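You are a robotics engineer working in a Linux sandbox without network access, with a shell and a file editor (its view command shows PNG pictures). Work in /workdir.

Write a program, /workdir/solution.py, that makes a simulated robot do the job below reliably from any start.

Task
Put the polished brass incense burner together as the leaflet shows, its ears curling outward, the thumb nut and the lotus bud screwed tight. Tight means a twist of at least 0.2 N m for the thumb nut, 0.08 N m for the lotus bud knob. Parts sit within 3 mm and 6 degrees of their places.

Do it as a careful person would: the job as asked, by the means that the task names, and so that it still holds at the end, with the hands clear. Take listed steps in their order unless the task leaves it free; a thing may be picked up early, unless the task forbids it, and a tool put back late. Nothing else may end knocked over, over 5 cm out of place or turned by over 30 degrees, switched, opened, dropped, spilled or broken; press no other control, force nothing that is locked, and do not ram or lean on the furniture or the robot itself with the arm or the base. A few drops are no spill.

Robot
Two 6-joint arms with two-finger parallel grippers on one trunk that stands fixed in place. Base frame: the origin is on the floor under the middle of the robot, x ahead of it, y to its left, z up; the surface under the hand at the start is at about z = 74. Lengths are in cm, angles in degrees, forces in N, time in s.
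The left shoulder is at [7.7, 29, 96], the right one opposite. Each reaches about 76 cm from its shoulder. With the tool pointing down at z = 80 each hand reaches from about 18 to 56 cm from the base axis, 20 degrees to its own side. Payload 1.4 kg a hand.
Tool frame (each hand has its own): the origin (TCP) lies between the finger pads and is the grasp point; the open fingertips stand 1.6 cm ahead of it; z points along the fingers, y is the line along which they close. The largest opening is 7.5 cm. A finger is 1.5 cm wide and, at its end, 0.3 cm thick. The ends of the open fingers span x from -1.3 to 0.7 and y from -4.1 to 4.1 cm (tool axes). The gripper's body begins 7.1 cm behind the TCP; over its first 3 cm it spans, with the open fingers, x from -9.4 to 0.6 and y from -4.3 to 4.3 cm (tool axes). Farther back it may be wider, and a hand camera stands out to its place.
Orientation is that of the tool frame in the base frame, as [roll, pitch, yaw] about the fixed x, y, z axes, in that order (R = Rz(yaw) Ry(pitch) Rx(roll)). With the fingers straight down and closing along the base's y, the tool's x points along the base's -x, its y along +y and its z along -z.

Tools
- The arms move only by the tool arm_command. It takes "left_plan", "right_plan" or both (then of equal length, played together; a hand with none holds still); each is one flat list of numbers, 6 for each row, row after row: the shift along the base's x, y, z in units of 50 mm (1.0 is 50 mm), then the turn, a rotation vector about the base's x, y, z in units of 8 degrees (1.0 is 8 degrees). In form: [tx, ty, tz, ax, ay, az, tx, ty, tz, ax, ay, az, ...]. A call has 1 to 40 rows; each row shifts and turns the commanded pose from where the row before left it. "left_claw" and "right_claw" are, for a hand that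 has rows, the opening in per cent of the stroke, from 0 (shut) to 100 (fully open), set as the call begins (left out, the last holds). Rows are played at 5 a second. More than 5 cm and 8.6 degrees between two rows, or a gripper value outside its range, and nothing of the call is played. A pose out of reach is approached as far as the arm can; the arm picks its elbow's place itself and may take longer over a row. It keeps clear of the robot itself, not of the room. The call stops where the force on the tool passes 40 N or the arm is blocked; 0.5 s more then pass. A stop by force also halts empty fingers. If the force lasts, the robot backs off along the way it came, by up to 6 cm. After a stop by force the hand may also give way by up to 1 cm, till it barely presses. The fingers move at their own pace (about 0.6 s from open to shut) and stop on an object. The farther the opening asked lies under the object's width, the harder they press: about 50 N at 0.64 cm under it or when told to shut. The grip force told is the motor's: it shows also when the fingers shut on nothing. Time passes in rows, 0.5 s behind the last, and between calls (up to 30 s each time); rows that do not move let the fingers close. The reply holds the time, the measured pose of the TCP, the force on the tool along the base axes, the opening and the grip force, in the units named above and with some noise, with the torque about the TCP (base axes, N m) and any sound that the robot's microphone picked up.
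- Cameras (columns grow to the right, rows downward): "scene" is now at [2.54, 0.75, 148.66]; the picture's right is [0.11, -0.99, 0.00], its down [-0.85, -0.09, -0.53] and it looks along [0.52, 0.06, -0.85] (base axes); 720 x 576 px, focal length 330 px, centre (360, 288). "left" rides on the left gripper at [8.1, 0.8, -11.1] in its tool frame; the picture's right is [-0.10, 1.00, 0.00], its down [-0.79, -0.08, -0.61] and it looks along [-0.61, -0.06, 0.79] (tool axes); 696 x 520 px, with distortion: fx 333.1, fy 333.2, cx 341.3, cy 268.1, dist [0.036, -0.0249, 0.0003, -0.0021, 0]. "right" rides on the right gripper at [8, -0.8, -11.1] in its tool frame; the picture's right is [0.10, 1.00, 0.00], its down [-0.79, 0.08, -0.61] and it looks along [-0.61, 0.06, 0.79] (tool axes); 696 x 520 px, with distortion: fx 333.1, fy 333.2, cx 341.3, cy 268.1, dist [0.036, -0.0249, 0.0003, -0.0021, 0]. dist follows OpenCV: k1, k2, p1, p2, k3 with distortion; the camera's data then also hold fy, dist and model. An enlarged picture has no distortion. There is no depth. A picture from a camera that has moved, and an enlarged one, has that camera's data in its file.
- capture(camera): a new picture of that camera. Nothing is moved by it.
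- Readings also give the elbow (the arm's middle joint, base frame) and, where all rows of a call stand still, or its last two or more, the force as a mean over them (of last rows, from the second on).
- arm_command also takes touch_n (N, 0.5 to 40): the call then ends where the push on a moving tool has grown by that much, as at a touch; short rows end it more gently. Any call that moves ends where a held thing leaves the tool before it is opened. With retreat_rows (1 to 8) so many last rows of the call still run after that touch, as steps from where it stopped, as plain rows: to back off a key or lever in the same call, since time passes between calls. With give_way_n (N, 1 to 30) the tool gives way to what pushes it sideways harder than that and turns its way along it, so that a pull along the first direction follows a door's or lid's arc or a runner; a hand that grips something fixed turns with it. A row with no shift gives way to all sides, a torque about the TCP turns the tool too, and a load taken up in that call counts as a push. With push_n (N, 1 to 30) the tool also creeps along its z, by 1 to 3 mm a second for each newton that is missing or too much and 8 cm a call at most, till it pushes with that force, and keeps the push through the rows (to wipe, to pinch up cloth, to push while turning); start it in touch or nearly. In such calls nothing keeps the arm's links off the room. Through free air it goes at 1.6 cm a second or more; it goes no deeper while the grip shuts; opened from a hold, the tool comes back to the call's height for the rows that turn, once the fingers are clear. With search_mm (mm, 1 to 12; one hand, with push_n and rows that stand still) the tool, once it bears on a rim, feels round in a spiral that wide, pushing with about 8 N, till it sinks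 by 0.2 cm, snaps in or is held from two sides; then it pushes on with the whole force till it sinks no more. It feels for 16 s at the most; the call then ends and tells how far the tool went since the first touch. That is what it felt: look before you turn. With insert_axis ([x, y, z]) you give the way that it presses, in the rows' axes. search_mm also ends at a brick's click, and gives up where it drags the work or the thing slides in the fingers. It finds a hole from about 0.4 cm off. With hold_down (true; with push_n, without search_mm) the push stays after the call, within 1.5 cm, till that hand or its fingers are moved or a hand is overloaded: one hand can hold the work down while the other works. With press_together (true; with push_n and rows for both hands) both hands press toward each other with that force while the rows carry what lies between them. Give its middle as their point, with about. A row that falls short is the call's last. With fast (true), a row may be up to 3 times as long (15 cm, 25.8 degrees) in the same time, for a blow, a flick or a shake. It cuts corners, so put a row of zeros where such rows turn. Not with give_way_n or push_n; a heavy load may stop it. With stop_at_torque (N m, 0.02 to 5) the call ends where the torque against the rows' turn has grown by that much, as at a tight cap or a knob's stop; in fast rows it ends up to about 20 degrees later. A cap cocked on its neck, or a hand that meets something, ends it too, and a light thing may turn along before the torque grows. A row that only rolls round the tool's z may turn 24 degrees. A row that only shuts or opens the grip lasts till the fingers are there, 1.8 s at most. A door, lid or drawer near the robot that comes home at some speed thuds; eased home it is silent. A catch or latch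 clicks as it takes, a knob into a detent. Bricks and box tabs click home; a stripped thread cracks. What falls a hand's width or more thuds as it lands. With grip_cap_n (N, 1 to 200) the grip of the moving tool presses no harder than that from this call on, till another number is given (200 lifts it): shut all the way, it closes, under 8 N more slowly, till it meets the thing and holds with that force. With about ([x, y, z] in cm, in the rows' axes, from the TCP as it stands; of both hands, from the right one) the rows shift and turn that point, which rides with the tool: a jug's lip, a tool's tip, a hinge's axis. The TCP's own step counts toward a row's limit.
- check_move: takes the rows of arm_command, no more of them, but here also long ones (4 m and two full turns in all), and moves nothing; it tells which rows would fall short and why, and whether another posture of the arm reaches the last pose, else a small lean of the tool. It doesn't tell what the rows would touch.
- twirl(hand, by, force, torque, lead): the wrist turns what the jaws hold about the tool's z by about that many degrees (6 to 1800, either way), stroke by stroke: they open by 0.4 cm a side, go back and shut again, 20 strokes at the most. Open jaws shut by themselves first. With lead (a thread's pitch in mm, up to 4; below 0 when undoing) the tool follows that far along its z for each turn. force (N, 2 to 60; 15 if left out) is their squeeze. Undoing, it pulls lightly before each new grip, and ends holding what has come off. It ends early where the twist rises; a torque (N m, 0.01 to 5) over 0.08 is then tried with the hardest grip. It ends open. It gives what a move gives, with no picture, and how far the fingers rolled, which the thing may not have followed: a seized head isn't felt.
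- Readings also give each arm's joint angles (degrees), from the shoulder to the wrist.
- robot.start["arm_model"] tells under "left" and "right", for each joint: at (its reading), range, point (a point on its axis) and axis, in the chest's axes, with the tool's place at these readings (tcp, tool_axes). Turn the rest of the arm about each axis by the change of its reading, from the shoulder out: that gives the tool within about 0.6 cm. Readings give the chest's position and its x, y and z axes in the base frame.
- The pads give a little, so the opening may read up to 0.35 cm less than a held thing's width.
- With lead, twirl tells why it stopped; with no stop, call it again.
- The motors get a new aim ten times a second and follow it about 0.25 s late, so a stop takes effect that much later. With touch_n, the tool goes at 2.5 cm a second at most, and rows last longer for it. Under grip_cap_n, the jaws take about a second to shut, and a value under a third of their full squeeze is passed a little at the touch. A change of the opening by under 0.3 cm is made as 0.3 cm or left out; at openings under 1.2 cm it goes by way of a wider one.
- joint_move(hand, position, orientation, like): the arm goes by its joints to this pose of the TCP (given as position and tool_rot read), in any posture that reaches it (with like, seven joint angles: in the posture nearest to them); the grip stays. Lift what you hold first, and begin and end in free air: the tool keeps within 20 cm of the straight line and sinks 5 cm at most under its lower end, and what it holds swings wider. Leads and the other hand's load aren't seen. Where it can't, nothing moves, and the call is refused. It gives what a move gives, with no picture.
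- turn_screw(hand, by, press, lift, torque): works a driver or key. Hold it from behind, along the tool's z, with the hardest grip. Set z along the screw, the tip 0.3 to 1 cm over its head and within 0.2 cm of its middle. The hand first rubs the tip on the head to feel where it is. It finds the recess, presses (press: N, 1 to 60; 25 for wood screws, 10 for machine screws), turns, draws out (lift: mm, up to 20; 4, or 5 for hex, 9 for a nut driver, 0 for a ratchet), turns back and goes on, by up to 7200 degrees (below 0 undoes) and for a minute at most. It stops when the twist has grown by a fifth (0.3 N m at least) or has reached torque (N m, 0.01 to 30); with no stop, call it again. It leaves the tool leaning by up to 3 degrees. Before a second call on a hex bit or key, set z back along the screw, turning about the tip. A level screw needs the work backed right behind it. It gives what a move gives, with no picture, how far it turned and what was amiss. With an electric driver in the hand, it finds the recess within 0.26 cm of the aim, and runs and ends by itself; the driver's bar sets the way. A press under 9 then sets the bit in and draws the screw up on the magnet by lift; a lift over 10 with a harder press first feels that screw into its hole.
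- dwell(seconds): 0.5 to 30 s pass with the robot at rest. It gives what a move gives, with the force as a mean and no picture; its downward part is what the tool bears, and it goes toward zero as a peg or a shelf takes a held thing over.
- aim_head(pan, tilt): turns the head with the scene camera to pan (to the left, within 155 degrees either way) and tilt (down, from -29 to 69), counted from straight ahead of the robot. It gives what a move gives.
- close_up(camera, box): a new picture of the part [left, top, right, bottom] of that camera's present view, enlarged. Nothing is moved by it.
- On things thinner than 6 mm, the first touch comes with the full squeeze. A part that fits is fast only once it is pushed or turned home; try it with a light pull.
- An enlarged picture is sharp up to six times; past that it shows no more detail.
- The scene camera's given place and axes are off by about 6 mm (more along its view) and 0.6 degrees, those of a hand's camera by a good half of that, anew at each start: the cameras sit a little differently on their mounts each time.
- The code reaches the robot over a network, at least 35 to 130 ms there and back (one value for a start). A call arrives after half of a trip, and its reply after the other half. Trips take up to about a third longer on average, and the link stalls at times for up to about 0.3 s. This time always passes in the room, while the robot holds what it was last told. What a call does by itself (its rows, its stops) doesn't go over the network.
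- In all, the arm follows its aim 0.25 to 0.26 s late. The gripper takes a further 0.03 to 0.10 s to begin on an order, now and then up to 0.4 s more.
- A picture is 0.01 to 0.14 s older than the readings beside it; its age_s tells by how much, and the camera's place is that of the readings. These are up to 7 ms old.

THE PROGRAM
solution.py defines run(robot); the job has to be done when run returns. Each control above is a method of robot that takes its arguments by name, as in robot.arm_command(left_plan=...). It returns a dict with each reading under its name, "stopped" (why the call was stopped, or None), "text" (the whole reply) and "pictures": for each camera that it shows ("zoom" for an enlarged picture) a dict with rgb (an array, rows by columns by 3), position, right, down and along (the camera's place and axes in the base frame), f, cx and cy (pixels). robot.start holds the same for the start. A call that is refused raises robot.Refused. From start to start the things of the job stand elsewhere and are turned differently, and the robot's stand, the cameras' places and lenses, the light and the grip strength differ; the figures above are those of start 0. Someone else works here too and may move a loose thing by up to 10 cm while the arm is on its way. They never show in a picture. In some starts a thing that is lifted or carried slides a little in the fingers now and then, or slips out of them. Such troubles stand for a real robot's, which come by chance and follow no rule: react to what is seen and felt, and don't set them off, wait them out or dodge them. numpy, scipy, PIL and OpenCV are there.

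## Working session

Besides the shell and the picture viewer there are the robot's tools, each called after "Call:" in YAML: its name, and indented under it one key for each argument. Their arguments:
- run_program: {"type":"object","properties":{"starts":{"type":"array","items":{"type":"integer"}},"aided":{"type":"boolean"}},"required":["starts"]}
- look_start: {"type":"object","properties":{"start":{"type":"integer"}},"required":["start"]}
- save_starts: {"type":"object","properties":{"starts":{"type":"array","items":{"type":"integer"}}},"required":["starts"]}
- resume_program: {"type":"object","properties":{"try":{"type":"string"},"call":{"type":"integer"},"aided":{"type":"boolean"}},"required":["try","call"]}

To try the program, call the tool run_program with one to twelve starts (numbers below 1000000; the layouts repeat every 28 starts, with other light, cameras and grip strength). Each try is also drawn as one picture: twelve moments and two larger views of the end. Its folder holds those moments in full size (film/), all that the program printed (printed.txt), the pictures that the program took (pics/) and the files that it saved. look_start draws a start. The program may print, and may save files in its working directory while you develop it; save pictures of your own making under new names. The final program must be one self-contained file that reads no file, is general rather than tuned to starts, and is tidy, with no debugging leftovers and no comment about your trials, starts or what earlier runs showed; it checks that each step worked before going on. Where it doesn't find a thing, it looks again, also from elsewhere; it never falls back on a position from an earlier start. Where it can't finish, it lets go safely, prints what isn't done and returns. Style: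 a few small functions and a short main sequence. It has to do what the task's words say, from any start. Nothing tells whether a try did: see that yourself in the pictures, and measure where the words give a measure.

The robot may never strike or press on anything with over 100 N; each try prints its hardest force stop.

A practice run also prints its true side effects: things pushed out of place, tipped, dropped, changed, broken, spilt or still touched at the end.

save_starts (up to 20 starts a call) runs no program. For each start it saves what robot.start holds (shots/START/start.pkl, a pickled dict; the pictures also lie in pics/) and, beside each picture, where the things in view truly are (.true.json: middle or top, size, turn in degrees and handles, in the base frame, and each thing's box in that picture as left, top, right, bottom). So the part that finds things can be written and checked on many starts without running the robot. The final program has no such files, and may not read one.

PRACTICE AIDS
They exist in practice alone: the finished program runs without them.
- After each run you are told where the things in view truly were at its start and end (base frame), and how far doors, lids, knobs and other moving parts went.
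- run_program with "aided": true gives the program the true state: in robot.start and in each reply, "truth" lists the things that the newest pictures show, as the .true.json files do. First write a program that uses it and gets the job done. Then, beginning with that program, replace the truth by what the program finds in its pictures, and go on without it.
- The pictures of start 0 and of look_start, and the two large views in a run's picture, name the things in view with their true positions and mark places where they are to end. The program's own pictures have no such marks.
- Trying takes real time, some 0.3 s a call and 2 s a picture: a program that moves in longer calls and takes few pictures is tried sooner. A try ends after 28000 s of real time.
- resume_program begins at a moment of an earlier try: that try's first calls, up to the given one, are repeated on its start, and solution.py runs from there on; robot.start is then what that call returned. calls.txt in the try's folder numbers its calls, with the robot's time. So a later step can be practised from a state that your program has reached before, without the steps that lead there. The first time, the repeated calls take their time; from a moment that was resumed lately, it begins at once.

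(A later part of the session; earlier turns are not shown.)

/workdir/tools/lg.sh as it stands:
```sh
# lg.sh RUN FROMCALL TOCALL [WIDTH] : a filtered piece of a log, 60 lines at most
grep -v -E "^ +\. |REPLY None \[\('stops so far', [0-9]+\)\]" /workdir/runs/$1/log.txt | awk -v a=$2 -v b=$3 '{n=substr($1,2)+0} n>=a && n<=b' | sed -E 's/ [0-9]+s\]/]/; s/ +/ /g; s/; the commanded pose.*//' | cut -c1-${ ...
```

```bash
cd /workdir; cat src/a_geo.py src/c_parts.py src/c_z_find.py
```

```text
"""Puts the brass incense burner together with two soft arms and their cameras.

Every part is known by its shape. Its pose comes from matching the shape's edges to pictures, first of the head camera
and then of the hand cameras, which also tell where the hands truly are. Lengths are in cm, poses are 4 x 4 matrices.
"""
from collections import namedtuple
from itertools import chain, product

import cv2
import numpy as np
from scipy.spatial import cKDTree
from scipy.spatial.transform import Rotation as Rot

X, Y, Z = np.eye(3)
DOWN = np.diag([-1.0, 1.0, -1.0])


def pose(place=(0, 0, 0), rotation=np.eye(3)):
    T = np.eye(4)
    T[:3, :3], T[:3, 3] = rotation, place
    return T


def turn(axis, degrees):
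    return Rot.from_rotvec(unit(axis) * np.radians(degrees)).as_matrix()


def unit(v):
    return v / (np.linalg.norm(v, axis=-1, keepdims=True) + 1e-12)


def apply(T, points):
    return np.asarray(points, float) @ T[:3, :3].T + T[:3, 3]


def nudged(T, step):
    """T shifted by step[:3] and turned about its own origin by the rotation vector step[3:] (radians)."""
    return pose(T[:3, 3] + step[:3], Rot.from_rotvec(step[3:]).as_matrix() @ T[:3, :3])


def difference(A, B):
    """The step that takes pose A to pose B."""
    return np.r_[B[:3, 3] - A[:3, 3], Rot.from_matrix(B[:3, :3] @ A[:3, :3].T).as_rotvec()]


def about(point, rotation):
    return pose(point, rotation) @ pose(-point)


def raised(T, height):
    return pose(height * Z) @ T


def backed(T, distance):
    return T @ pose(-distance * Z)


inv = np.linalg.inv
norm = np.linalg.norm


# The parts. Each one's frame has its origin in the middle of its foot and z upward, as it sits in the burner.

TABLE = 74.0
PAD = 0.7  # how far ahead of the TCP the fingers hold
LIGHT = 4  # N, the push that lets a thread take


def mouth(x, y, z, at=0.0):
    return box(x, y, z, z + 0.005, at)[1:]


def stud(r, z0, z1):
    return lathe([(0, z0), (r, z0), (r, z1 - 0.1), (r - 0.08, z1), (0, z1)], 16)


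def turned(profile):
    return lathe([(0, profile[0][1]), *profile, (0, profile[-1][1])])


def spun(T, angles):
    """T turned about its own z by each of the angles."""
    return [T @ pose(rotation=turn(Z, angle)) for angle in angles]


def grasps(pads, leans):
    """Tool poses that close along the y of one of the pads' frames, leaning from its z by each of the angles."""
    return [T @ pose(rotation=turn(Y, angle) @ DOWN) @ pose(-PAD * Z) for T in pads for angle in leans]


def within(degrees, of=0):
    return range(of - degrees, of + degrees + 1, 5)


def resting(mesh, rotation, yaws):
    """Poses in which the shape, turned so, rests on z = 0 with its middle over the origin."""
    points = mesh.faces.reshape(-1, 3) @ rotation.T
    T = pose(-np.r_[(rotation @ mesh.middle)[:2], points[:, 2].min()], rotation)
    return [pose(rotation=turn(Z, yaw)) @ T for yaw in yaws]


class Part(Body):
    """weight: N. width: across the grip. holds: grasps for its seat, offers: those that hold it out to the other hand, and
    carries: others; each is the tool's pose, or a pair of that as the fingers close and as they then hold. symmetry: the turns
    about its z that leave it alike. rests: the ways it stands or lies, as (shape, rotation, yaws), and props: other ways it
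    may be found. lays: the rotations it can be set down in. seat: its pose on its base, and entry: how far above that it
    meets the base. twist (N m) and press (N): what screws it tight."""

    def __init__(self, name, shape, weight, width, holds, symmetry, rests, lays, base=None, seat=None, entry=0, twist=0, press=0,
                 offers=(), carries=(), props=()):
        super().__init__(shape)
        self.name, self.shape, self.weight, self.width = name, shape, weight, width
        self.takes, self.grasps = np.stack([np.broadcast_to(hold, (2, 4, 4)) for hold in (*holds, *offers, *carries)], axis=1)
        self.uses = np.repeat([SEAT, OFFER, CARRY], [len(holds), len(offers), len(carries)])
        self.thinnest = min(width, np.ptp(shape.cloud[:, 1]))
        self.symmetry, self.rests, self.props, self.lays = symmetry, rests, props, lays
        self.base, self.seat, self.entry, self.twist, self.press = base, seat, entry, twist, press
        self.flat = self.thinnest < width / 2


SEAT, OFFER, CARRY = range(3)
ROUND, HALF, BOTH, ANY = range(0, 360, 15), range(0, 180, 15), (0, 180), (0,)
UP, LEANING, LYING, SLUMPED, OVER = (turn(Y, angle) for angle in (0, 8, 87, 98.5, 180))
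FINGER = np.array([[(x1, y1, z), (x0, y1, z), (x0, y0, z), (x1, y0, z)] for z, x0, x1, y0, y1 in (
    (-5.7, -9.0, 0.52, 0.37, 2.6), (-3.27, -4.82, 0.55, 0.2, 1.6), (-1.57, -3.12, 0.62, 0.06, 0.78),
    (-0.07, -1.91, 0.56, 0, 0.5), (1.45, -0.58, 0.54, 0, 0.27))])
HOLDER = apply(pose(rotation=turn(Y, -3)), box(2.54, 2.32, 0, 1.8))


def fingers(gap):
    finger = FINGER + gap / 2 * Y
    return [capped(finger), capped(finger[:, ::-1] * [1, -1, 1])]


def make_plinth():
    """Held by its post."""
    shape = Mesh(box(13.95, 9.87, 0, 1.3), box(11.48, 7.61, 1.3, 2.02), box(1.18, 0.62, 2.02, 8.05), stud(0.29, 8.05, 10.04))
    return Part("plinth", shape, 14, 0.9, grasps(spun(pose(5.5 * Z), range(0, 360, 90)), within(55)), ANY, [(shape, UP, HALF)], [])


def make_stem(plinth):
    """Held by its upper flange."""
    shape = Mesh(turned([(2.69, 0), (2.69, 0.4), (1.48, 0.97), (1.32, 1.5), (1.735, 1.5), (1.735, 2.67), (1.3, 2.67), (1.56, 3.23),
                         (2.09, 3.69), (2.1, 4)]), mouth(1.27, 0.77, 4))
    rests = [(shape, UP, HALF), (shape, SLUMPED, ROUND), (shape, OVER, ANY)]
    return Part("stem", shape, 3.6, 4.2, grasps(spun(pose(3.75 * Z), range(0, 360, 30)), within(135)), BOTH, rests, [UP, SLUMPED],
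                plinth, pose(2.07 * Z), 7.97)


def make_bowl(plinth):
    """Held by its rim. Far away, the fingers may meet the rim askew, and the bowl rights itself in them."""
    profile = [(2.2, 0), (3.58, 0.5), (4.59, 1.08), (5.21, 1.75), (5.73, 2.35), (5.9, 2.95), (5.86, 3.55), (5.57, 4.15), (4.96, 4.73),
               (4.64, 5.12), (4.75, 6.6), (4.37, 6.6), (4.45, 5.18), (5.2, 4.1), (5.45, 3.1), (5, 2), (3.9, 1.2), (1.33, 0.9), (1.33, 2.48)]
    shape = Mesh(turned(profile), mouth(1.2, 0.72, 2.48), *[box(1.8, 1.17, 2.57, 4.75, x) for x in (-6.5, 6.5)],
                 *[mouth(1.08, 0.62, 4.75, x) for x in (-6.7, 6.7)])
    rim = [[T for around in spun(pose(), HALF) for T in spun(around @ pose([0, 4.5, 6.3], turn(X, -skew)), BOTH)] for skew in (0, 18, 33)]
    holds = [pair for askew in rim for pair in zip(grasps(askew, within(50)), grasps(rim[0], within(50)))]
    return Part("bowl", shape, 9, 0.5, holds, BOTH, [(shape, UP, HALF)], [UP], plinth, pose(6.05 * Z), 4.0,
                props=[(shape, turn(turn(Z, way) @ X, 18), HALF) for way in range(0, 360, 60)])


def make_nut(bowl):
    """Held by its knurled head."""
    shape = Mesh(turned([(0.78, 0), (0.78, 1.46), (1.36, 1.46), (1.345, 2.86), (0.8, 2.94)]))
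    holds = grasps(spun(pose(2.5 * Z), BOTH), within(120)) + grasps(spun(pose(1.8 * Z), BOTH), within(55, 180))
    rests = [(shape, UP, ANY), (shape, LYING, ROUND), (shape, OVER, ANY)]
    return Part("thumb nut", shape, 1, 2.8, holds, ROUND, rests, [LEANING, LYING, turn(Y, 112)],
                bowl, pose(2.45 * Z), 1.45, 0.26, LIGHT)


def pinches(x, z, run):
    """The ways in which the fingertips pinch a flat thing, from all round its run at that place. Each is the tool's pose as
    the fingers close, and once the thing has righted itself in them."""
    def tool(roll, way, lean):
        tips = pose([x, 0, z], turn(Y, run) @ turn(Z, roll) @ turn(X, 90) @ turn(Z, way)) @ pose(-0.28 * Z, turn(Y, lean) @ DOWN)
        return tips @ pose([0.55 * np.clip(lean / 26, -1, 1), 0, -1.45])

    return [(tool(roll, way, lean), tool(90 * round(roll / 90), way, lean))
            for roll, way, lean in product(range(0, 360, 30), (90, 270), range(-39, 27, 13))]


def make_ear(name, bowl):
    """Held at its curl, by the back and the underside, which are parallel. Where it lies, one hand pinches its tang and
    holds it out to the other. The other pinches only take it to where it lies handier."""
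    back = [(-0.41, 0), (-0.47, 1.94), (-0.7, 2.09), (-0.71, 3.55), (-0.05, 5.47), (0.32, 5.98), (1.51, 6.99), (1.95, 7.07),
            (2.72, 6.89), (3.06, 6.61), (3.22, 5.89)]
    under = [(0.38, 0), (0.38, 1.95), (0.72, 2.1), (0.8, 3.39), (1.21, 4.59), (1.5, 4.99), (2.05, 5.4), (2.29, 5.4),
             (2.67, 5.21), (2.95, 5.34), (3.18, 5.58)]
    plate = capped([[(a, 0.275, b), (c, 0.275, d), (c, -0.275, d), (a, -0.275, b)] for (a, b), (c, d) in zip(under, back)])
    shape, flat, on_edge = Mesh(plate), [turn(X, 90), turn(X, -90)], [turn(Y, -110), turn(Y, 63)]
    curl, tang = pose([2.2, 0, 6.15], turn(Y, 49)), pinches(-0.03, 1.1, 0)
    rests = [(Mesh(plate, HOLDER), turn(Y, 3), ROUND), *[(shape, rotation, ROUND) for rotation in flat + on_edge]]
    props = [(shape, turn(Y, rise) @ turn(X, roll) @ on_edge[0], ROUND)
             for rise in (0, -15, 15, -30, -45, 30, -60) for roll in range(0, 360, 20)]
    return Part(name, shape, 0.5, 2.1, grasps(spun(curl, (90, 270)), within(45)), ANY, rests,
                flat + [turn(X, 25) @ rotation for rotation in on_edge], bowl, pose([6.72, 0, 2.97]), 1.8, props=props,
                offers=[(take, grasp) for take, grasp in tang if grasp[:3, 2] @ curl[:3, 2] > -0.2],
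                carries=tang + pinches(0.25, 4.1, 18) + pinches(2.1, 6.1, 49) + pinches(1.96, 6.3, 76))


def make_lid(bowl):
    """Held by its boss."""
    shape = Mesh(turned([(4.26, 0), (4.26, 0.7), (4.87, 0.7), (4.88, 0.96), (4.36, 1.11), (4.19, 1.7), (4.03, 2.1), (3.78, 2.4),
                         (3.22, 2.7), (2.38, 3.0), (1.62, 3.3), (1.3, 3.44), (1.27, 4.78)]), stud(0.25, 4.78, 5.67))
    return Part("lid", shape, 3.3, 2.6, grasps([pose(4.45 * Z)], within(45)), ROUND, [(shape, UP, ANY)], [UP], bowl, pose(5.9 * Z), 0.7)


def make_bud(lid):
    """Held by its belly, and pressed hard while it is tightened, or the lid would turn along."""
    shape = Mesh(turned([(1.09, 0), (1.09, 0.3), (0.73, 0.68), (1.18, 1.22), (1.32, 1.5), (1.35, 2), (1.33, 2.41), (1.17, 2.69),
                         (0.91, 3.1), (0.63, 3.48), (0.02, 4.01)]))
    rests = [(shape, UP, ANY), (shape, LYING, ROUND)]
    return Part("lotus bud", shape, 1.1, 2.7, grasps(spun(pose(2.05 * Z), BOTH), within(135)), ROUND, rests, [LEANING, LYING],
                lid, pose(4.78 * Z), 0.9, 0.12, 14, props=[(shape, turn(Y, 122), ROUND)])


def burner():
    """The parts, in the order of the leaflet."""
    plinth = make_plinth()
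    bowl = make_bowl(plinth)
    lid = make_lid(bowl)
    return [plinth, make_stem(plinth), bowl, make_nut(bowl), make_ear("first ear", bowl), make_ear("second ear", bowl), lid, make_bud(lid)]


# Finding the parts on the table

def brass(view):
    """1 where the picture shows brass over the table."""
    hue, saturation, value = cv2.split(cv2.cvtColor(cv2.GaussianBlur(view.rgb, (0, 0), 1.0), cv2.COLOR_RGB2HSV))
    x, y, _ = view.at_height(np.indices(view.size).T, TABLE).transpose(2, 0, 1)
    golden = (hue > 26) & (hue < 68) & (saturation > np.where(value > 235, 0.15, 0.35)) & (value > 45)
    return np.float32(golden & (x > 16) & (x < 74) & (y > -60) & (y < 65))


def silhouette(view, body, margin=0.0):
    mask = np.zeros(view.size[::-1], np.uint8)
    for face in np.int32(view.pixels(apply(body.T, body.mesh.faces)) + 0.5):
        cv2.fillConvexPoly(mask, face, 1)
    width = 2 * round(margin * view.f / view.depth(body.middle())) + 1
    return cv2.dilate(mask, np.ones((width, width), np.uint8)) > 0


def is_brass(view, mask, body):
    """Whether the body shows some brass, which an ear that mirrors the red board does along its edge alone."""
    return mask[silhouette(view, body)].sum() * (view.depth(body.middle()) / view.f) ** 2 > 0.6


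def brass_spots(view, mask, size):
    """The pixels round which the mask looks most like a lone patch of that size."""
    width = size * view.f / view.depth(view.at_height(view.size / 2, TABLE))
    near, around = (cv2.GaussianBlur(mask, (0, 0), k * width) for k in (0.3, 0.6))
    merit, spots = np.where(near > 0.1, 2 + near - (1.6 if size < 4 else 0.6) * around, 0).astype(np.float32), []
    while merit.max() > 0 and len(spots) < 2 + 25 / size:
        spots.append(cv2.minMaxLoc(merit)[3])
        cv2.circle(merit, spots[-1], int(max(0.6 * width, 40)), 0, -1)
    return np.array(spots).reshape(-1, 2)


def match(view, mask, mesh, T):
    """Fits the shape, starting from T and resting on the table. Gives a score and its pose."""
    body = Body(mesh, T)
    for reaches in ((8, 5), (4, 3, 2)):
        middle = body.middle()
        height = middle[2] - body.cloud()[:, 2].min() + TABLE + 0.4
        body.T = pose(view.at_height(view.pixels(middle), height) - middle) @ body.T
        shown = fit([view], [body], {body: doubt(1, 0.3, 4 if mesh.size > 9 else 8, 20)}, (), reaches).share
    beyond = mask[silhouette(view, body, 0.8) & ~silhouette(view, body, 0.2)].sum() / (mask[silhouette(view, body)].sum() + 1)
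    return (shown - min(beyond, 1) / 2) * is_brass(view, mask, body), body.T


def find(view, mask, last, rests, props=()):
    """The shape and pose that best match a brass patch, of the last known ones and of the ways a thing may rest or,
    less likely, be propped. The pose is None if none does."""
    spots = [spot for spot in brass_spots(view, mask, rests[0][0].breadth) if view.at_height(spot, TABLE + 3)[0] < 68]
    matches = [(0.5, rests[0][0], None)]
    if last.T is not None:
        score, T = match(view, mask, last.mesh, last.T)
        matches.append((score + 0.05, last.mesh, T))
    for count, (mesh, rotation, yaws) in enumerate([*rests, *props]):
        if max(m[0] for m in matches) > 0.75 and (mesh.size > 5 or len(matches) == 2):
            break
        lying = resting(mesh, rotation, yaws)
        height = apply(lying[0], mesh.middle)[2]
        poses = [pose(view.at_height(spot, TABLE + 0.4 + height) - height * Z) @ T for spot in spots for T in lying]
        for T in likeliest(view, Body(mesh), poses, (), 1.5 + 0.3 * mesh.size)[:4]:
            score, T = match(view, mask, mesh, T)
            matches.append((score - 0.06 * (count >= len(rests)), mesh, T))
    _, mesh, T = max(matches, key=lambda m: m[0])
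    dbg('find', np.round(sorted([m[0] for m in matches])[::-1][:3], 2), level=2)  # dbg
    if T is not None:
        mask[silhouette(view, Body(mesh, T), 0.4)] = 0
    return mesh, T


def head_view(robot):
    """The table in four enlarged pictures of the head camera, joined into one."""
    robot.aim_head(pan=0, tilt=58)
    whole = View(robot.capture(camera="scene")["pictures"]["scene"])
    (left, top), (right, _), (_, bottom) = whole.pixels(np.array([(80, 72, TABLE), (45, -50, TABLE), (17, 0, TABLE)])).astype(int).tolist()
    width = (right - left) // 10 * 5
    height = width * 4 // 5
    tiles = [[robot.close_up(camera="scene", box=[u, v, u + width, v + height])["pictures"]["zoom"] for u in (left, left + width)]
             for v in (top, top + height)]
    rgb = np.vstack([np.hstack([tile["rgb"] for tile in row]) for row in tiles])
    return View({**tiles[0][0], "rgb": rgb[:len(rgb) * (bottom - top) // (2 * height)]})


def bare_spots(view):
    """Places where the view shows the bare green table."""
    hue, saturation, _ = cv2.split(cv2.cvtColor(view.rgb, cv2.COLOR_RGB2HSV))
    bare = cv2.erode(np.uint8((hue > 75) & (hue < 200) & (saturation > 0.1)), np.ones((9, 9), np.uint8))
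    ring = 3 * np.array([turn(Z, angle) @ X for angle in ROUND] + [0 * X])
    return [p for p in np.mgrid[26:48:5, -50:51:5, TABLE:TABLE + 1].reshape(3, -1).T
            if bare[tuple(np.clip(view.pixels(p + ring), 0, view.size - 1).astype(int).T[::-1])].all()]
```

```bash
cd /workdir; cat src/d_arm.py src/d_b_sight.py
```

```text
# The arms

STIFFNESS = np.array([80, 80, 80, 10, 10, 10])  # N m a radian
PLAY = np.radians([0.3, 0.8, 0.65, 0.6, 0.5, 0.5])  # how far friction lets each joint rest from its aim
LIMITS = np.radians([[-130, -80, 12, -70, -85, -116], [130, 110, 158, 101, 85, 116]])
FADE = np.array([2.3, -2.0, 1.75, -1.5, 1.25, -1.0, 0.8, -0.55, 0.3, 0])
PALM = Mesh(*[box(10, 8.6, z, z + 1.95, -4.4) for z in (-11, -9.05)], *[box(7, 7, z, z + 3, -4.4) for z in (-20, -17, -14)],
            box(4, 4.6, -14, -9.7, 8.4), box(6, 3, -13, -10, 3.5))
CORNERS = np.array([(x, side * y, z) for side in (-1, 1) for x, y, z in ((-9.4, 4.3, -7.1), (10.4, 2.3, -9.7), (10.4, 2.3, -14),
                                                                         (-7.9, 3.5, -20), (-0.9, 3.5, -20))])
BULK = [(8.4, 0, -12, 4.5), (-4.4, 0, -9, 7), (-4.4, 0, -16, 5.5)]  # balls round the camera, the palm and the wrist
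TIPS = np.array([(x, side * y, z) for side in (-1, 1) for x, y, z in ((0, 2.8, 1.5), (-9, 5, -5.7))])
PLATFORM = (16, 85.5)  # x and z of the top front edge of what the arms stand on


class Trouble(Exception):
    """A step that didn't work."""


class Linkage:
    """An arm's geometry. Its angles (radians): heading, shoulder, elbow, wrist pitch, wrist yaw and roll."""

    def __init__(self, start, side):
        model = start["arm_model"][side]
        p, axis = np.array(model["point"]) + start["chest position"], np.array(model["axis"][6])
        hub = p[6] + axis * ((p[5] - p[6]) @ axis)
        tool = pose(np.add(model["tcp"], start["chest position"]), np.transpose(model["tool_axes"]))
        self.base, self.hub = np.r_[p[0, :2], p[1, 2]], apply(inv(tool), hub)
        self.lengths = norm(np.diff([self.base, p[1], p[3], p[4], hub], axis=0), axis=1)

    def tool(self, q):
        T = pose(self.base)
        for axis, angle, link in zip((Z, Y, Y, Y, X, Z), q, (*np.array([X, Z, Z, Z]) * self.lengths[:, None], 0 * Z, -self.hub)):
            T = T @ pose(rotation=turn(axis, np.degrees(angle))) @ pose(link)
        return T

    def facing(self, T):
        """The turn about the vertical that gives the arm its heading, for one pose or for a stack of them."""
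        way = unit((T[..., :3, :3] @ self.hub + T[..., :3, 3] - self.base) * [1, 1, 0])
        return np.stack([way, way[..., [1, 0, 2]] * [-1, 1, 0], 0 * way + Z], -1)

    def angles(self, T):
        """The angles for one pose or for a stack of them."""
        offset, upper, fore, wrist = self.lengths
        x, y, z = np.moveaxis(T[..., :3, :3] @ self.hub + T[..., :3, 3] - self.base, -1, 0)
        R = np.moveaxis(self.facing(T).swapaxes(-1, -2) @ T[..., :3, :3], (-2, -1), (0, 1))
        pitch, yaw, roll = np.arctan2(R[0, 2], R[2, 2]) % (2 * np.pi), np.arcsin(-R[1, 2].clip(-1, 1)), np.arctan2(R[1, 0], R[1, 1])
        r, z = np.hypot(x, y) - offset - wrist * np.sin(pitch), z - wrist * np.cos(pitch)
        elbow = np.arccos(np.clip((r * r + z * z - upper ** 2 - fore ** 2) / (2 * upper * fore), -1, 1))
        shoulder = np.arctan2(r, z) - np.arctan2(fore * np.sin(elbow), upper + fore * np.cos(elbow))
        return np.stack([np.arctan2(y, x), shoulder, elbow, pitch - shoulder - elbow, yaw, roll], -1)

    def forearm(self, T):
        """Points along the middle of the forearm and of the wrist."""
        q = self.angles(T)
        pitches = np.cumsum(q[1:4])
        r, z = np.cumsum(self.lengths[1:] * [np.sin(pitches), np.cos(pitches)], axis=1) + [[self.lengths[0]], [0]]
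        elbow, wrist, hub = self.base + np.c_[r * np.cos(q[0]), r * np.sin(q[0]), z]
        return np.r_[np.linspace(elbow, wrist, 7), np.linspace(wrist, hub, 3)]

    def clearance(self, tree, points, T):
        """How far points of the tool's frame, and the forearm, stay from the points in the tree, up to 4 cm."""
        return min(4, tree.query(apply(T, points), distance_upper_bound=4)[0].min(),
                   tree.query(self.forearm(T), distance_upper_bound=8)[0].min() - 4)

    def jacobian(self, q):
        T = self.tool(q)
        return np.array([difference(T, self.tool(q + 1e-4 * e)) / 1e-4 for e in np.eye(6)]).T


class Hand(Linkage):
    """An arm with its gripper and camera. Poses given to it and by it are true ones, as the cameras see them."""

    def __init__(self, robot, side):
        super().__init__(robot.start, side)
        self.robot, self.side, self.lens = robot, side, robot.start["pictures"][side]
        self.note(robot.start)
        self.mount = inv(self.read) @ View(self.lens).read
        self.aim, self.droop, self.error = self.angles(self.read), np.zeros(6), np.zeros(6)
        self.held, self.grasp, self.empty_droop = None, None, np.zeros(6)

    def note(self, reply):
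        self.read = pose(reply[self.side + "_position"],
                         Rot.from_euler("xyz", reply[self.side + "_tool_rot"], degrees=True).as_matrix())
        self.gap, self.reply = reply[self.side + "_finger_gap"], reply

    def offset(self, T, read, sign):
        """T moved by the error of the readings, which turns with the arm's heading."""
        facing, T = self.facing(read), T.copy()
        T[..., :3, 3] += facing @ self.error[:3] * sign
        T[..., :3, :3] = facing @ Rot.from_rotvec(sign * self.error[3:]).as_matrix() @ facing.swapaxes(-1, -2) @ T[..., :3, :3]
        return T

    def pose(self):
        return self.offset(self.read, self.read, 1)

    def joints(self, T):
        """The joint readings at which the tool is truly at T."""
        return self.angles(self.offset(T, self.offset(T, self.offset(T, T, -1), -1), -1))

    def ease(self, T):
        """How far the poses are from the arm's limits, from the table and from the robot's own platform; 1 is ample."""
        q = np.stack([self.angles(T), self.joints(T)])
        room = np.degrees(np.minimum(q - LIMITS[0] - np.radians([0, 0, 12, 0, 0, 0]), LIMITS[1] - q)).min((0, -1))
        x, y, z = np.moveaxis(T[..., :3, :3] @ np.r_[TIPS, CORNERS].T + T[..., :3, 3:], -2, 0)
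        away = np.hypot(x - self.base[0], y - self.base[1]).min(-1)
        above = np.maximum(x - PLATFORM[0], z - PLATFORM[1]).min(-1)
        return np.min([room / 12, z[..., len(TIPS):].min(-1) - TABLE - 0.7, (away - 12) / 4, (above - 1) / 2], axis=0)

    def effort(self, T):
        """How far the joints have to go to the poses."""
        return 0.1 * np.abs(self.joints(T) - self.aim).sum(-1)

    def cloud(self, gap):
        """Points on the gripper and on what it holds, in the tool's frame."""
        load = [apply(inv(self.grasp), self.held.shape.cloud)] if self.held else []
        return np.concatenate([Mesh(*fingers(gap)).cloud, PALM.cloud, *load])

    def bearing(self, T, point, load):
        """What the joint aims need on top to bear a load (N) that hangs at a point of the tool's frame."""
        return self.jacobian(self.joints(T)).T @ np.r_[Z, np.cross(T[:3, :3] @ point, Z)] * load / 100 / STIFFNESS

    def aim_for(self, T):
        """The joint aims that bring the tool to T under its load."""
        extra = self.bearing(T, apply(inv(self.grasp), self.held.shape.middle), self.held.weight) if self.held else 0
        return np.clip(self.joints(T) + self.droop + extra, *LIMITS)

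    def shake(self, q):
        """A step of every joint through its friction, signed so that the tool stays nearly still."""
        steps = PLAY * (np.indices([2] * 6).reshape(6, -1).T * 2 - 1)[32:]
        return steps[norm(steps @ self.jacobian(q)[:3].T, axis=1).argmin()]

    def call(self, control, **arguments):
        try:
            self.note(getattr(self.robot, control)(**arguments))
        except self.robot.Refused as refusal:
            raise Trouble(f"the {self.side} arm refused a move ({refusal})")

    def play(self, aims, gap=None, **options):
        """Plays joint aims, one a row, the fingers going to the gap. Tells whether an asked-for stop ended it."""
        if gap is not None:
            options[self.side + "_claw"] = float(np.clip(gap / 0.075, 0, 100))
        path = [self.aim]
        for q in np.clip(aims, *LIMITS):
            step = norm(difference(self.tool(path[-1]), self.tool(q)).reshape(2, 3), axis=1) / [4.5, np.radians(8.2)]
            path += list(np.linspace(path[-1], q, int(step.max() / (3 if "fast" in options else 1)) + 2)[1:])
        for first in range(1, len(path), 40):
            batch = path[first:first + 40]
            tools = [self.tool(q) for q in (self.aim, *batch)]
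            rows = np.array([difference(A, B) for A, B in zip(tools, tools[1:])]) / np.repeat([5, np.radians(8)], 3)
            self.call("arm_command", **{self.side + "_plan": rows.ravel().tolist()}, **options)
            self.aim = self.angles(self.read) if self.reply["stopped"] else batch[-1]
            dbg_reply(self)  # dbg
            if any("out of reach" in key for key in self.reply):
                self.aim = self.aim_for(self.pose())
                raise Trouble(f"the {self.side} arm falls short of where it should go")
            if self.reply["stopped"] and "torque" not in self.reply["stopped"]:
                raise Trouble(f"the {self.side} arm was {self.reply['stopped']}")
            if self.reply["stopped"]:
                return True
        return False

    def paced(self, poses, step):
        """Joint aims along the poses that start and end gently, at most step cm apart."""
        aims = np.array([self.aim, *map(self.aim_for, poses)])
        tools = [self.tool(q) for q in aims]
        moves = np.array([difference(A, B) for A, B in zip(tools, tools[1:])])
        way = np.cumsum(np.r_[0, np.maximum(norm(moves[:, :3], axis=1) / step, np.degrees(norm(moves[:, 3:], axis=1)) / 7) + 1e-6])
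        count = int(way[-1]) + 4
        speed = np.minimum(1, np.minimum(np.arange(1, count + 1), np.arange(count, 0, -1)) / 3)
        return np.array([np.interp(np.cumsum(speed) / speed.sum() * way[-1], way, q) for q in aims.T]).T

    def settle(self, aims):
        """Plays the aims and shakes the joints loose at the last."""
        self.play([*aims, *(aims[-1] + FADE[:, None] * self.shake(aims[-1]))])

    def move(self, poses, step=2.5, gain=1.0):
        """Goes along the poses. That share of what it then misses the last by is learnt as droop."""
        self.settle(self.paced(poses, step))
        miss = np.clip(self.joints(poses[-1]), *LIMITS) - self.angles(self.read)
        if gain and np.abs(miss).max() > np.radians(6):
            dbg('held up', np.degrees(miss), np.degrees(self.aim), self.reply[self.side + '_ft_force'], self.read[:3, 3])  # dbg
            raise Trouble(f"the {self.side} arm is held up on its way")
        self.droop = np.clip(self.droop + gain * miss, -0.045, 0.045)

    def height(self, seat):
        """How far the held part is over the seat."""
        return (self.pose() @ inv(self.grasp) - seat)[2, 3]

    def line(self, T):
        start = self.pose()
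        return [nudged(start, t * difference(start, T)) for t in (0.25, 0.5, 0.75, 1)]

    def reach(self, T, within=0.1, step=1.5):
        for gain in (0.8, 0.5, 0.4):
            self.move(self.line(T), step, gain)
            if norm(difference(self.pose(), T) * [1, 1, 0.5, 6, 6, 6]) < within:
                break

    def rub(self, T, radius=0.5, press=2):
        """Presses the held part lightly down and goes round the pose in a spiral that ends in its middle."""
        ways, push = np.sqrt(np.r_[0, np.linspace(0, 1, 28), 0]), self.bearing(T, inv(self.grasp)[:3, 3], -press)
        self.settle([self.aim_for(pose(radius * way * turn(Z, 1080 * way) @ X) @ T) + push for way in ways])

    def grip(self, gap, force=200):
        self.play([self.aim] * 5, gap, grip_cap_n=force)

    def holds(self, part):
        return part.thinnest - 0.45 < self.gap < part.width + 0.4 and self.reply[self.side + "_gripper_force"] > 10

    def check_grip(self, part):
        if not self.holds(part):
            self.call("dwell", seconds=1)
        if not self.holds(part):
            dbg('no grip', self.gap, self.reply[self.side + "_gripper_force"], self.reply[self.side + "_ft_force"])  # dbg
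            raise Trouble(f"the {part.name} is not in the fingers")

    def take(self, part, grasp):
        self.held, self.grasp, self.empty_droop = part, grasp, self.droop.copy()

    def unload(self):
        self.held, self.droop = None, self.empty_droop

    def picture(self, points, margin):
        """An enlarged picture that holds the points, with margin cm round them."""
        local = apply(inv(self.pose() @ self.mount), points)
        size, f = np.array(self.lens["rgb"].shape[1::-1]), self.lens["f"]
        uv = np.clip(f * local[:, :2] / np.maximum(local[:, 2:], 3) + [self.lens["cx"], self.lens["cy"]], 0, size)
        scale = f / local[:, 2].mean()
        half = size * np.clip((np.maximum(np.ptp(uv, axis=0) / 2 + margin * scale, 5.5 * scale) / size).max(), 1 / 12, 0.5)
        middle = np.clip((uv.min(0) + uv.max(0)) / 2, half, size - half)
        view = View(self.robot.close_up(camera=self.side, box=np.r_[middle - half, middle + half].astype(int).tolist())["pictures"]["zoom"])
        view.T = self.pose() @ self.mount
        view.fingers = Rider(view, Mesh(*fingers(self.gap)), self.pose())
        view.gap = self.gap  # dbg
        return view

    def learn(self, view):
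        """Takes the error of the readings from a view whose true pose has been found."""
        self.error = (difference(self.read, view.fingers.T).reshape(2, 3) @ self.facing(self.read)).ravel()

    def calibrate(self):
        """Finds where the camera sits on the gripper, from its picture of the open fingers."""
        view = self.picture(apply(self.pose(), [(0, -3, -1), (0, 3, 1)]), 2.5)
        body = Body(view.fingers.mesh)
        body.T = likeliest(view, body, [pose(d * view.T[:3, 2]) @ self.pose() for d in np.arange(-1, 1.1, 0.25)], (), 1.2)[0]
        if fit([view], [body], {body: doubt(0.3, 0.3, 0.3, 0.3)}, (), (8, 5, 3)).share > 0.6:
            self.mount = inv(body.T) @ view.T
        dbg('calibrate', self.side, (inv(self.pose()) @ body.T)[:3, 3])  # dbg


# Seeing from the hands

LEEWAY = doubt(1, 1, 3, 3)  # of a hand view's pose


def shifted(view, bodies, others, starts, radius):
    """The view's poses, each shifted to where the bodies' edges match best, the likeliest first."""
    view.T, tries = starts[len(starts) // 2], []
    edges = outline(view, bodies, others)
    for view.T in starts:
        score, shift = best_shift(view, bodies[0], edges, radius)
        tries.append((score, pose(-shift) @ view.T))
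    return [T for _, T in sorted(tries, key=lambda t: -t[0])]


def register(view, bodies, others, radius, side=None, load=None):
    """Finds a hand view's true pose from bodies whose places are known, and from its hand's load as a side view shows it."""
    start, others, steps = view.T, [view.fingers, *others], np.linspace(-1, 1, 7) * radius
    carried = [Body(load.mesh, load.T)] if load else []

    def guesses():
        turns = [about(bodies[0].middle(), turn(Z, 2.5 * a) @ turn(start[:3, 0], 1.2 * b)) for a in steps for b in steps[::3]]
        starts = [T @ pose(0.65 * d * start[:3, 2]) @ start for T in turns for d in steps]
        yield from shifted(view, bodies, [load] * len(carried) + others, starts, radius)[:4]
        if load:
            ray = unit(carried[0].middle() - side.T[:3, 3])
            _, shift = best_shift(side, carried[0], outline(side, carried, bodies), radius)
            yield from shifted(view, bodies, [load, *others], [pose(shift + 0.6 * d * ray) @ start for d in steps], 0.1 * radius)[:2]

    best_fit(*(([view, side], [load, *bodies]) if load else ([view], bodies)), view, guesses(), LEEWAY, others, (20, 12, 6, 3))


def see_loose(view, part, others, radius):
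    """Finds a hand view's true pose from a part on the table, and how that part lies: it may be propped on something."""
    camera, start, middle, tries = view.T, part.T, part.middle(), []

    def guesses():
        turns = Rot.from_rotvec(np.radians(list(product(range(-40, 41, 16), range(-40, 41, 16), (-14, 0, 14))))).as_matrix()
        yield from likeliest(view, part, [about(middle, R) @ start for R in turns], [view.fingers], radius)[:8]

    for tipped in (False, True):
        if tipped:
            view.T, part.T = camera, start
            best_fit([view], [part], part, guesses(), doubt(1, 1, 10, 10), [view.fingers, *others], (20, 12, 6, 3))
            part.T = pose(middle - part.middle()) @ part.T
        register(view, [part], others, radius)
        if part.symmetry is BOTH and settable(part, part.T):
            part.T = likeliest(view, part, spun(part.T, within(85)), [view.fingers], 0.1)[0]
        loose = {view: doubt(1, 1, 2, 2), part: doubt(0.2, 0.2, 5 if part.base else 0.2, 5)}
        match = fit([view], [part], loose, [view.fingers, *others], (10, 6, 4, 2.5))
        if not tipped or is_brass(view, brass(view), part):
            tries.append((match, view.T, part.T))
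        if match.share > 0.72 or part.mesh is not part.shape or not part.base:
            break
    match, view.T, part.T = max(tries, key=lambda t: t[0].support)
    return match


def see_held(view, part):
    """Finds how the part lies in the fingers, which it may have slid or swung in."""
    pads, start = view.fingers.T @ pose(PAD * Z), part.T

    def guesses():
        swings = [pads @ pose(rotation=turn(Y, angle)) @ inv(pads) @ start for angle in range(-24, 25, 8)]
        yield from likeliest(view, part, [raised(T, -drop) for T in swings for drop in (0, 0.7, 1.4)], [view.fingers], 1)[:3]

    best_fit([view], [part], part, guesses(), doubt(0.3, 0.3, 4, 4), [view.fingers], (14, 8, 4))
    return Rider(view, part.mesh, part.T)


def locate(own, side, part, burner, held, radius):
    """Finds the true poses of a part at the burner and of the views of both hands. The burner's first body stays where it is."""
    register(side, burner, [own.fingers, part], max(radius, 2.5))
    if held:
        load = see_held(own, part)
        register(own, burner, [], radius, side, load)
        part.T = load.T
    else:
        register(own, [*burner, part], [], radius)
    loose = {own: LEEWAY, side: LEEWAY, part: doubt(0.3, 0.3, 3, 3), **{body: doubt(0.1, 0.1, 0.5, 2) for body in burner[1:]}}
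    return fit([own, side], [part, *burner], loose, [own.fingers, side.fingers], (14, 8, 4, 2.5))
```

```bash
cd /workdir; cat src/e_plan.py; sh tools/lg.sh 048_start30 105 215 200
```

```text
# Planning grasps

STROKE = 190  # degrees that a part is screwed at one grip
PITCH, THREAD = 0.1, 0.7  # of both threads: a turn, and how high a part sits on its stud before it takes
ASIDE = 6  # how far to one side a hand looks from, if it would see only the edge of a thing
MEETINGS = [(x, y, TABLE) for x in (32, 37, 42, 47) for y in (-5, 0, 5, 10, 15)]  # where a part may pass from hand to hand
Plan = namedtuple("Plan", "merit effort regrips hand start take grasp use goal")


def aimed(place, yaw, lean=0):
    """The tool pointing down at a place, leaning forward along the yaw."""
    return pose(place, turn(Z, yaw) @ turn(Y, -lean) @ DOWN)


def opening(part, use=SEAT):
    """How wide the fingers come down round the part."""
    return part.width + {SEAT: 2.2, OFFER: 0.5, CARRY: 1.6}[use]


def outward(hand, poses, grasps):
    """How far the wrist is to its own side of the part, at each pose (rows) and by each grasp (columns)."""
    return np.sign(hand.base[1]) * poses[:, 1, :3] @ (grasps[:, :3, :3] @ hand.hub + grasps[:, :3, 3]).T


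def handiness(hand, part, poses, grasps, back, up, slack=0, tree=None):
    """How easily the hand holds the part at each pose (rows) by each grasp (columns), and draws back or goes up from there
    by so much. 1 is ample, below 0 it can't. The fingers may reach below the part by the slack. With a tree of obstacles,
    their rough distance from the gripper counts too."""
    foot = (poses[:, 2, :3] @ part.mesh.cloud.T + poses[:, 2, 3:]).min(1) - slack
    if part.flat:
        foot = np.minimum(foot - 0.3, TABLE + 2)
    corners = np.concatenate(fingers(opening(part))).reshape(-1, 3)
    lowest = np.array([(poses[:, 2, :3] @ apply(grasp, corners).T).min(1) + poses[:, 2, 3] for grasp in grasps])
    merit = np.where(poses[:, 2, :3] @ grasps[:, :3, 2].T > 0, -1, np.minimum(1.2, 4 * (lowest - foot).T))
    for away in (lambda T: T, lambda T: backed(T, back), lambda T: raised(T, up))[:2 + (up > 0)]:
        for i, j in np.array_split(np.argwhere(merit > 0).T, 1 + merit.size // 300000, axis=1):
            tools = away(poses[i] @ grasps[j])
            merit[i, j] = np.minimum(merit[i, j], hand.ease(tools))
            for *centre, radius in BULK * (tree is not None):
                merit[i, j] = np.minimum(merit[i, j], tree.query(tools[:, :3] @ [*centre, 1], distance_upper_bound=9)[0] - radius)
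    return merit


def seat_handiness(hand, part, seats):
    """The same at the seats. There the wrist keeps to its own side, away from the other hand, and a part that is
    screwed is held from straight above, at the start of a stroke."""
    merit = np.minimum(handiness(hand, part, seats, part.grasps, 3, part.entry + 2), (outward(hand, seats, part.grasps) + 8) / 3)
    merit[:, part.uses != SEAT] = -1
    if part.twist:
        roll = hand.joints(seats[:, None] @ part.grasps)[..., 5]
        merit[(part.grasps[:, 2, 2] > -0.999) | (np.abs(np.degrees(roll) + STROKE / 2) > 8)] = -1
    return merit


def roomiest(hand, tree, points, tools, merit, effort, ample):
    """Of the tool poses, the best in merit less effort, once the clearance there and on the way in counts too.
    Gives (merit, effort, index)."""
    best = (-1, 9, 0)
    for i in np.argsort(effort - merit):
        if merit[i] > max(0, best[0] - best[1] + effort[i]):
            room = min(hand.clearance(tree, points, backed(tools[i], back)) - margin for back, margin in ((0, 0.3), (5.5, 1.2))) / ample
            best = max(best, (min(merit[i], room), effort[i], i), key=lambda b: b[0] - b[1])
    return best


def best_grasp(hand, part, tree, goals, worth, regrips):
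    """The hand's best plan to take the part to one of the goals, given their worth for each grasp."""
    starts = np.array(spun(part.T, part.symmetry))
    skew = norm(part.takes[:, :3, 1] - part.grasps[:, :3, 1], axis=1)
    plain = np.where((part.uses == SEAT) | (part.mesh is part.shape), 1.2 / (1 + 4 * skew), -1)
    first = np.minimum(handiness(hand, part, starts, part.takes, 5.5, 0), plain)
    wide, narrow = {use: hand.cloud(opening(part, use)) for use in set(part.uses)}, hand.cloud(part.width + 0.8)
    points, ample = (wide[SEAT], 2.3) if regrips else (narrow[narrow[:, 2] < -0.5], 0.6)
    best, bound = Plan(-1, 0, regrips, hand, *[None] * 5), np.minimum(first.max(0), worth.max(0))
    leaning = 0.2 * (np.where(part.uses == SEAT, part.grasps[:, 2, 2], part.takes[:, :3, 2] @ part.T[2, :3]) + 1)
    way = 0.008 * (regrips > 0) * norm(goals[:, :3, 3] - part.middle(), axis=1)
    for j in np.argsort(leaning - bound)[:300]:
        if bound[j] > max(0, best.merit - best.effort + leaning[j]):
            picks, ends = starts @ part.takes[j], goals @ part.grasps[j]
            a = roomiest(hand, tree, wide[part.uses[j]], picks, first[:, j], hand.effort(picks), 1.0)
            b = roomiest(hand, tree, points, ends, worth[:, j], way + 0.05 * np.abs(hand.joints(ends)[:, 4:]).sum(1), ample)
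            if part.uses[j] == OFFER and not regrips:
                b = worth[:, j].max(), 0.3, 0
            plan = Plan(min(a[0], b[0]), a[1] + b[1] + leaning[j], regrips, hand, starts[a[2]], part.takes[j], part.grasps[j],
                        part.uses[j], goals[b[2]])
            if plan.merit > 0 and (best.grasp is None or plan.merit - plan.effort > best.merit - best.effort):
                best = plan
    return best


def edge_on(plan, part):
    """Whether the fingers close on the faces of a flat part, of which their camera then sees only the edge."""
    return part.flat and abs(plan.take[1, 1]) > 0.8


def vantage(plan, part, tree):
    """The tool's pose for the look before the take."""
    hand, T = plan.hand, backed(plan.start @ plan.take, 5.5)
    poses = [T @ pose(side * ASIDE * edge_on(plan, part) * Y) for side in (-1, 1)]
    return max(poses, key=lambda T: min(hand.ease(T), hand.clearance(tree, hand.cloud(hand.gap), T) / 2))


def settled(part, T):
    """The pose that the part comes to rest in when it is let go on the table at T."""
    rests = [R for mesh, rotation, _ in part.rests if mesh is part.shape for R in resting(mesh, rotation, range(0, 360, 5))]
    rest = min(rests, key=lambda R: norm((R - T)[:3, :3]) + 0.7 * apply(R, part.shape.cloud)[:, 2].max())
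    return pose([*apply(T, part.shape.middle)[:2], TABLE]) @ rest


def spread(poses, part, tree, spots):
    """The poses, which are given round the origin, moved to each spot of the table that has room for the part."""
    moved = [pose(spot) @ np.array(poses) for spot in spots if tree.query(spot)[0] > 5 + part.shape.size / 2]
    return np.reshape(moved, (-1, *np.shape(poses)[1:]))


def lay_downs(part, rotations, tree, spots):
    """Poses on bare table in which the part can be set down, turned in one of those ways, and the poses it then rests in."""
    poses = [T for rotation in rotations for T in resting(part.shape, rotation, range(0, 360, 20))]
    pairs = np.reshape([(T, raised(settled(part, T), -TABLE)) for T in poses], (-1, 2, 4, 4))
    return spread(pairs, part, tree, spots).swapaxes(0, 1)


def nearest_lay_down(hand, tree, spots):
    """The nearest pose on bare table in which the hand can set down what it holds, if need be just as it holds it."""
    part = hand.held
    for rotations, slack in product((part.lays, [(hand.pose() @ inv(hand.grasp))[:3, :3]]), (0, 1)):
        places = raised(lay_downs(part, rotations, tree, spots)[0], slack)
        merit = handiness(hand, part, places, hand.grasp[None], 5.5, 0, slack)[:, 0]
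        merit, _, best = roomiest(hand, tree, hand.cloud(opening(part)), places @ hand.grasp, merit, hand.effort(places @ hand.grasp), 2.3)
        if merit > 0.2:
            return raised(places[best], -slack)
    raise Trouble(f"there is no room to set the {part.name} down")


def taking_worth(giver, hand, seats):
    """What each grasp (columns) is worth to the hand for each seat (rows), while the giver holds the part.
    The hand has to keep clear of the giver, and its camera has to see the part's face."""
    part = giver.held
    gripper = cKDTree(apply(giver.grasp, Mesh(*fingers(giver.gap), *PALM.stacks).cloud))
    worth, points = seat_handiness(hand, part, seats), hand.cloud(opening(part))
    for j in np.flatnonzero(part.uses == SEAT):
        worth[:, j] = np.minimum(worth[:, j], gripper.query(apply(part.takes[j], points))[0].min() - 1.5)
    return np.minimum(worth, 0.2 + np.abs((backed(part.takes, 5.5) @ hand.mount)[:, 1, 3]) / 7)


def facing_worth(hand, poses, takes):
    """Above 0 where the hand comes from its own side to take the part, so that the two arms stay apart."""
    return outward(hand, poses, takes) / 6


def meeting(giver, hand, tree, seats):
    """The giver's pose in which the hand best takes the part from it for one of the seats.
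    If there is none, grasps like the giver's are no longer offered."""
    part, side, worth = giver.held, np.sign(giver.base[1]), taking_worth(giver, hand, seats).max(0)
    tools = spread([T for height, yaw, lean in product((13, 19), (45, 70, 95, 120), (25, 45, 65, 85))
                    for T in spun(aimed(height * Z, -side * yaw, lean), range(0, 360, 20))], part, tree, MEETINGS)
    holds, poses = np.argsort(-worth)[:30], tools @ inv(giver.grasp)
    takes = np.minimum(handiness(hand, part, poses, part.takes[holds], 5.5, 0, tree=tree), facing_worth(hand, poses, part.takes[holds]))
    takes = np.minimum(takes, worth[holds]).max(1)
    merit = np.min([takes, giver.ease(tools), giver.ease(backed(tools, 5.5))], axis=0)
    effort = giver.effort(tools) / 3 + np.abs(tools[:, 1:3, 3] - [0, TABLE]).sum(1) / 100
    merit, _, best = roomiest(giver, tree, giver.cloud(giver.gap), tools, merit, effort, 2.3)
    dbg('meeting', round(float(merit), 2), np.round(np.max(worth), 2), merit > 0 and (tools[best][:3, 3], np.degrees(giver.joints(tools[best])).round()))  # dbg
    if merit < 0.2:
        part.uses[norm(part.grasps - giver.grasp, axis=(1, 2)) < 0.5] = CARRY
        raise Trouble(f"there is no room to hand the {part.name} over as it is held")
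    return tools[best]


def evened(part):
    """The part's pose, made level if it is a flat thing that seems to lie nearly so: a small tilt hardly shows."""
    normal = part.T[:3, 1] * np.sign(part.T[2, 1])
    lies = part.flat and normal[2] > 0.975 and part.middle()[2] < TABLE + 3
    return about(part.middle(), Rot.from_rotvec(np.cross(normal, Z) * lies).as_matrix()) @ part.T


def settable(part, poses):
    """Whether the part can go to its seat from each of the poses: a slot's direction shows only from above."""
    return (poses[..., 2, 2] > 0.8) | (part.symmetry is not BOTH)


def best_plan(part, hands, free, tree, seats, spots, most):
    """The next grasp for one of the free hands. It takes the part to a seat or to the other hand or, where that is too awkward,
    to a place on the table from which it gets there with the fewest new grips; with no more than most, if it can."""
    worth = {hand: seat_handiness(hand, part, seats) for hand in hands}
    worth = {hand: np.where(part.uses == OFFER, min(0.7, worth[other].max()), worth[hand]) for hand, other in (hands, hands[::-1])}
    plans = [best_grasp(hand, part, tree, seats, worth[hand] * settable(part, part.T), 0) for hand in free]
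    places, rests = lay_downs(part, part.lays, tree, spots)
    if max(plan.merit for plan in plans) < 0.45 and len(places):
        holds = {hand: handiness(hand, part, places, part.grasps, 5.5, 0, 0.5 * part.flat) for hand in hands}
        takes = {hand: handiness(hand, part, rests, part.takes, 5.5, 0, tree=tree) for hand in hands}
        for regrips in (1, 2, 3):
            value = np.max([np.minimum(takes[hand], worth[hand].max(0)).max(1) for hand in hands], axis=0)
            value *= settable(part, rests) | (regrips > 1)
            worth = {hand: np.minimum(holds[hand], value[:, None]) for hand in hands}
            plans += [best_grasp(hand, part, tree, places, worth[hand], regrips) for hand in free]
            if max(plan.merit for plan in plans) > 0.6:
                break
    dbg('plans', [round(float(p.merit), 2) for p in plans], level=2)  # dbg
    return max(plans, key=lambda p: min(p.merit, 0.7) - 0.25 * (p.regrips + (p.regrips > most)) - 0.3 * p.effort - 9 * (p.grasp is None))
[107] sink 3.07 [ 0.02 -0.08 3.19 -0.3 -0.07 0.02] 0.44
[108] sink 1.99 [ 0.09 -0.1 2.01 -0.25 0.07 -0.05] 0.44
[109] sink 0.81 [-0.02 -0.22 0.79 -0.52 -0.07 0.17] 0.44
[110] sink -0.4 [-0.05 -0.25 0.03 -0.6 -0.11 -0.05] 0.44
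[112] observe [0.78 0.74] [0.71 0.81] jump [ 0.08 0.13 -0.02 0.07 0.3 0.11] slid [ 0.01 0.02 -0.02 -0.16 -0.01 -0.17]
[112] seated [-0.02 -0.1 0.01 -0.42 0.22 0.26] 
[117] observe [0.78 0.74] [0.73 0.81] jump [ 0.11 -0.19 -0.03 -0.36 -0.19 0. ] slid 
[117] confirm [ 0. -0.07 -0.04 0.75 0.37 -0.33] 
[117] CHECKPOINT bowl call 117
[117] plan thumb nut 0.65 right 0 use 0 [ 4 35 92 50 -1 -100] [ 53 11 106 60 0 -93] [28. -8. 82.] [0. 0. 1.]
[121] look thumb nut 0.91 jump [-1.22 1.09 2.03 -1.51 -0.76 -3.22] part [ 44.99 -31.46 75.8 ] [ 0.01 -0. 1. ] 0.001 
[121] plan thumb nut 0.65 right 0 use 0 [ 2 42 86 50 -2 -91] [ 50 16 105 57 -1 -99] [28. -8. 82.] [0. 0. 1.]
[123] look thumb nut 0.82 jump [-0.08 -0.05 0.01 0.13 0.03 -0.16] part [ 44.99 -31.46 75.8 ] [0.01 0. 1. ] -0.0 
[123] plan thumb nut 0.65 right 0 use 0 [ 2 42 86 50 -1 -91] [ 50 16 105 57 -1 -99] [28. -8. 82.] [0. 0. 1.]
[125] look thumb nut 0.82 jump [ 0.04 0.04 0.02 0.11 -0.17 -0.1 ] part [ 44.99 -31.46 75.8 ] [ 0.01 -0. 1. ] 0.006 
[127] grip thumb nut 2.62 58.8 [ 0. 0. -0.04 -0.08 -0.01 -0.03]
[128] lift 2.62 [ 0.01 -0.15 0.19 0.05 0.11 0.1 ]
[133] observe [0.8 0.7] [0.59 0.8 ] jump [ 1.39 -0.54 -2.04 -0.75 -0.71 3.14] slid [-0.07 0.06 -0.03 -1.16 -1.04 0.34]
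[136] observe [0.76 0.61] [0.49 0.77] jump [ 0.22 0.19 -0.12 0.1 0.42 0.17] slid [ 0.07 -0.12 0. 1.87 1.55 0.11]
[139] observe [0.75 0.63] [0.54 0.75] jump [-0.08 0.04 0.17 -0.46 -0.55 1.52] slid [-0.06 0.03 -0. -0.52 -0.92 -0.47]
[142] observe [0.78 0.68] [0.54 0.77] jump [-0.1 -0.28 -0.1 0.14 0.38 0.48] slid [-0.01 0.03 0.09 -0.39 0.59 -0.03]
[145] observe [0.8 0.68] [0.65 0.76] jump [-0. 0. -0.03 0.07 -0.05 0.02] slid [ 0.02 0.02 -0.09 -0.36 -0.6 -0.62]
[145] miss [ 0.02 -0.06 0. ] [-0.18 -0.8 -1.11]
[147] sink 0.96 [-0.05 -0.09 0.99 -0.12 0.08 0.04] 2.62
[148] sink 0.39 [ 0.02 0.01 0.44 -0.04 0.02 0.04] 2.62
[150] observe [0.78 0.69] [0.62 0.75] jump [ 0.02 -0.04 0.05 0.06 0.07 0.07] slid [ 0.05 0.07 -0.05 -1.04 0.64 0.19]
[150] seated [ 0.04 -0.11 0.54 -1.2 0.16 -0.09] 
[153] stroke 0.54 190 [3.5, 3.4, 1.2] [0.03, 0.0, 0.08] 2.62 
[160] stroke 0.48 190 [1.3, 1.6, 3.2] [0.01, 0.0, 0.07] 2.65 
[166] no grip 0.0 41.7 [-1.7, -1.1, -0.2]
[166] TROUBLE the thumb nut is not in the fingers
[176] burner [-0.15 -0.01 -0.14 -0.24 0.42 -3.1 ]
[176] survey 67 [('thumb ', [28.0, -8.0, 84.0, 1.0]), ('first ', [57.0, -10.0, 78.0, 1.0]), ('second', [57.0, -19.0, 78.0, 1.0]), ('lid', [46.0, -11.0, 78.0, 1.0]), ('lotus ', [44.0, -20.0, 76.0, -0.0
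[182] observe [0.73 0.72] [0.3 0.81] jump [-0.07 0.18 -0.15 -0.27 0.25 -3.12] slid 
[182] TROUBLE the thumb nut is not seen where it should be
[193] burner [ 0.01 -0.01 0. -0. -0. -0.02]
[193] survey 67 [('thumb ', [28.0, -8.0, 84.0, 1.0]), ('first ', [57.0, -10.0, 78.0, 1.0]), ('second', [57.0, -19.0, 78.0, 1.0]), ('lid', [46.0, -11.0, 78.0, 1.0]), ('lotus ', [44.0, -20.0, 76.0, -0.0
[200] observe [0.74 0.73] [0.31 0.81] jump [-0.03 0.16 -0.14 -0.21 0.23 -3.21] slid 
[200] TROUBLE the thumb nut is not seen where it should be
[210] burner [ 0. -0. 0. 0. 0. -0.]
[210] survey 67 [('thumb ', [28.0, -8.0, 84.0, 1.0]), ('first ', [57.0, -10.0, 78.0, 1.0]), ('second', [57.0, -19.0, 78.0, 1.0]), ('lid', [46.0, -11.0, 78.0, 1.0]), ('lotus ', [44.0, -20.0, 76.0, -0.0
```

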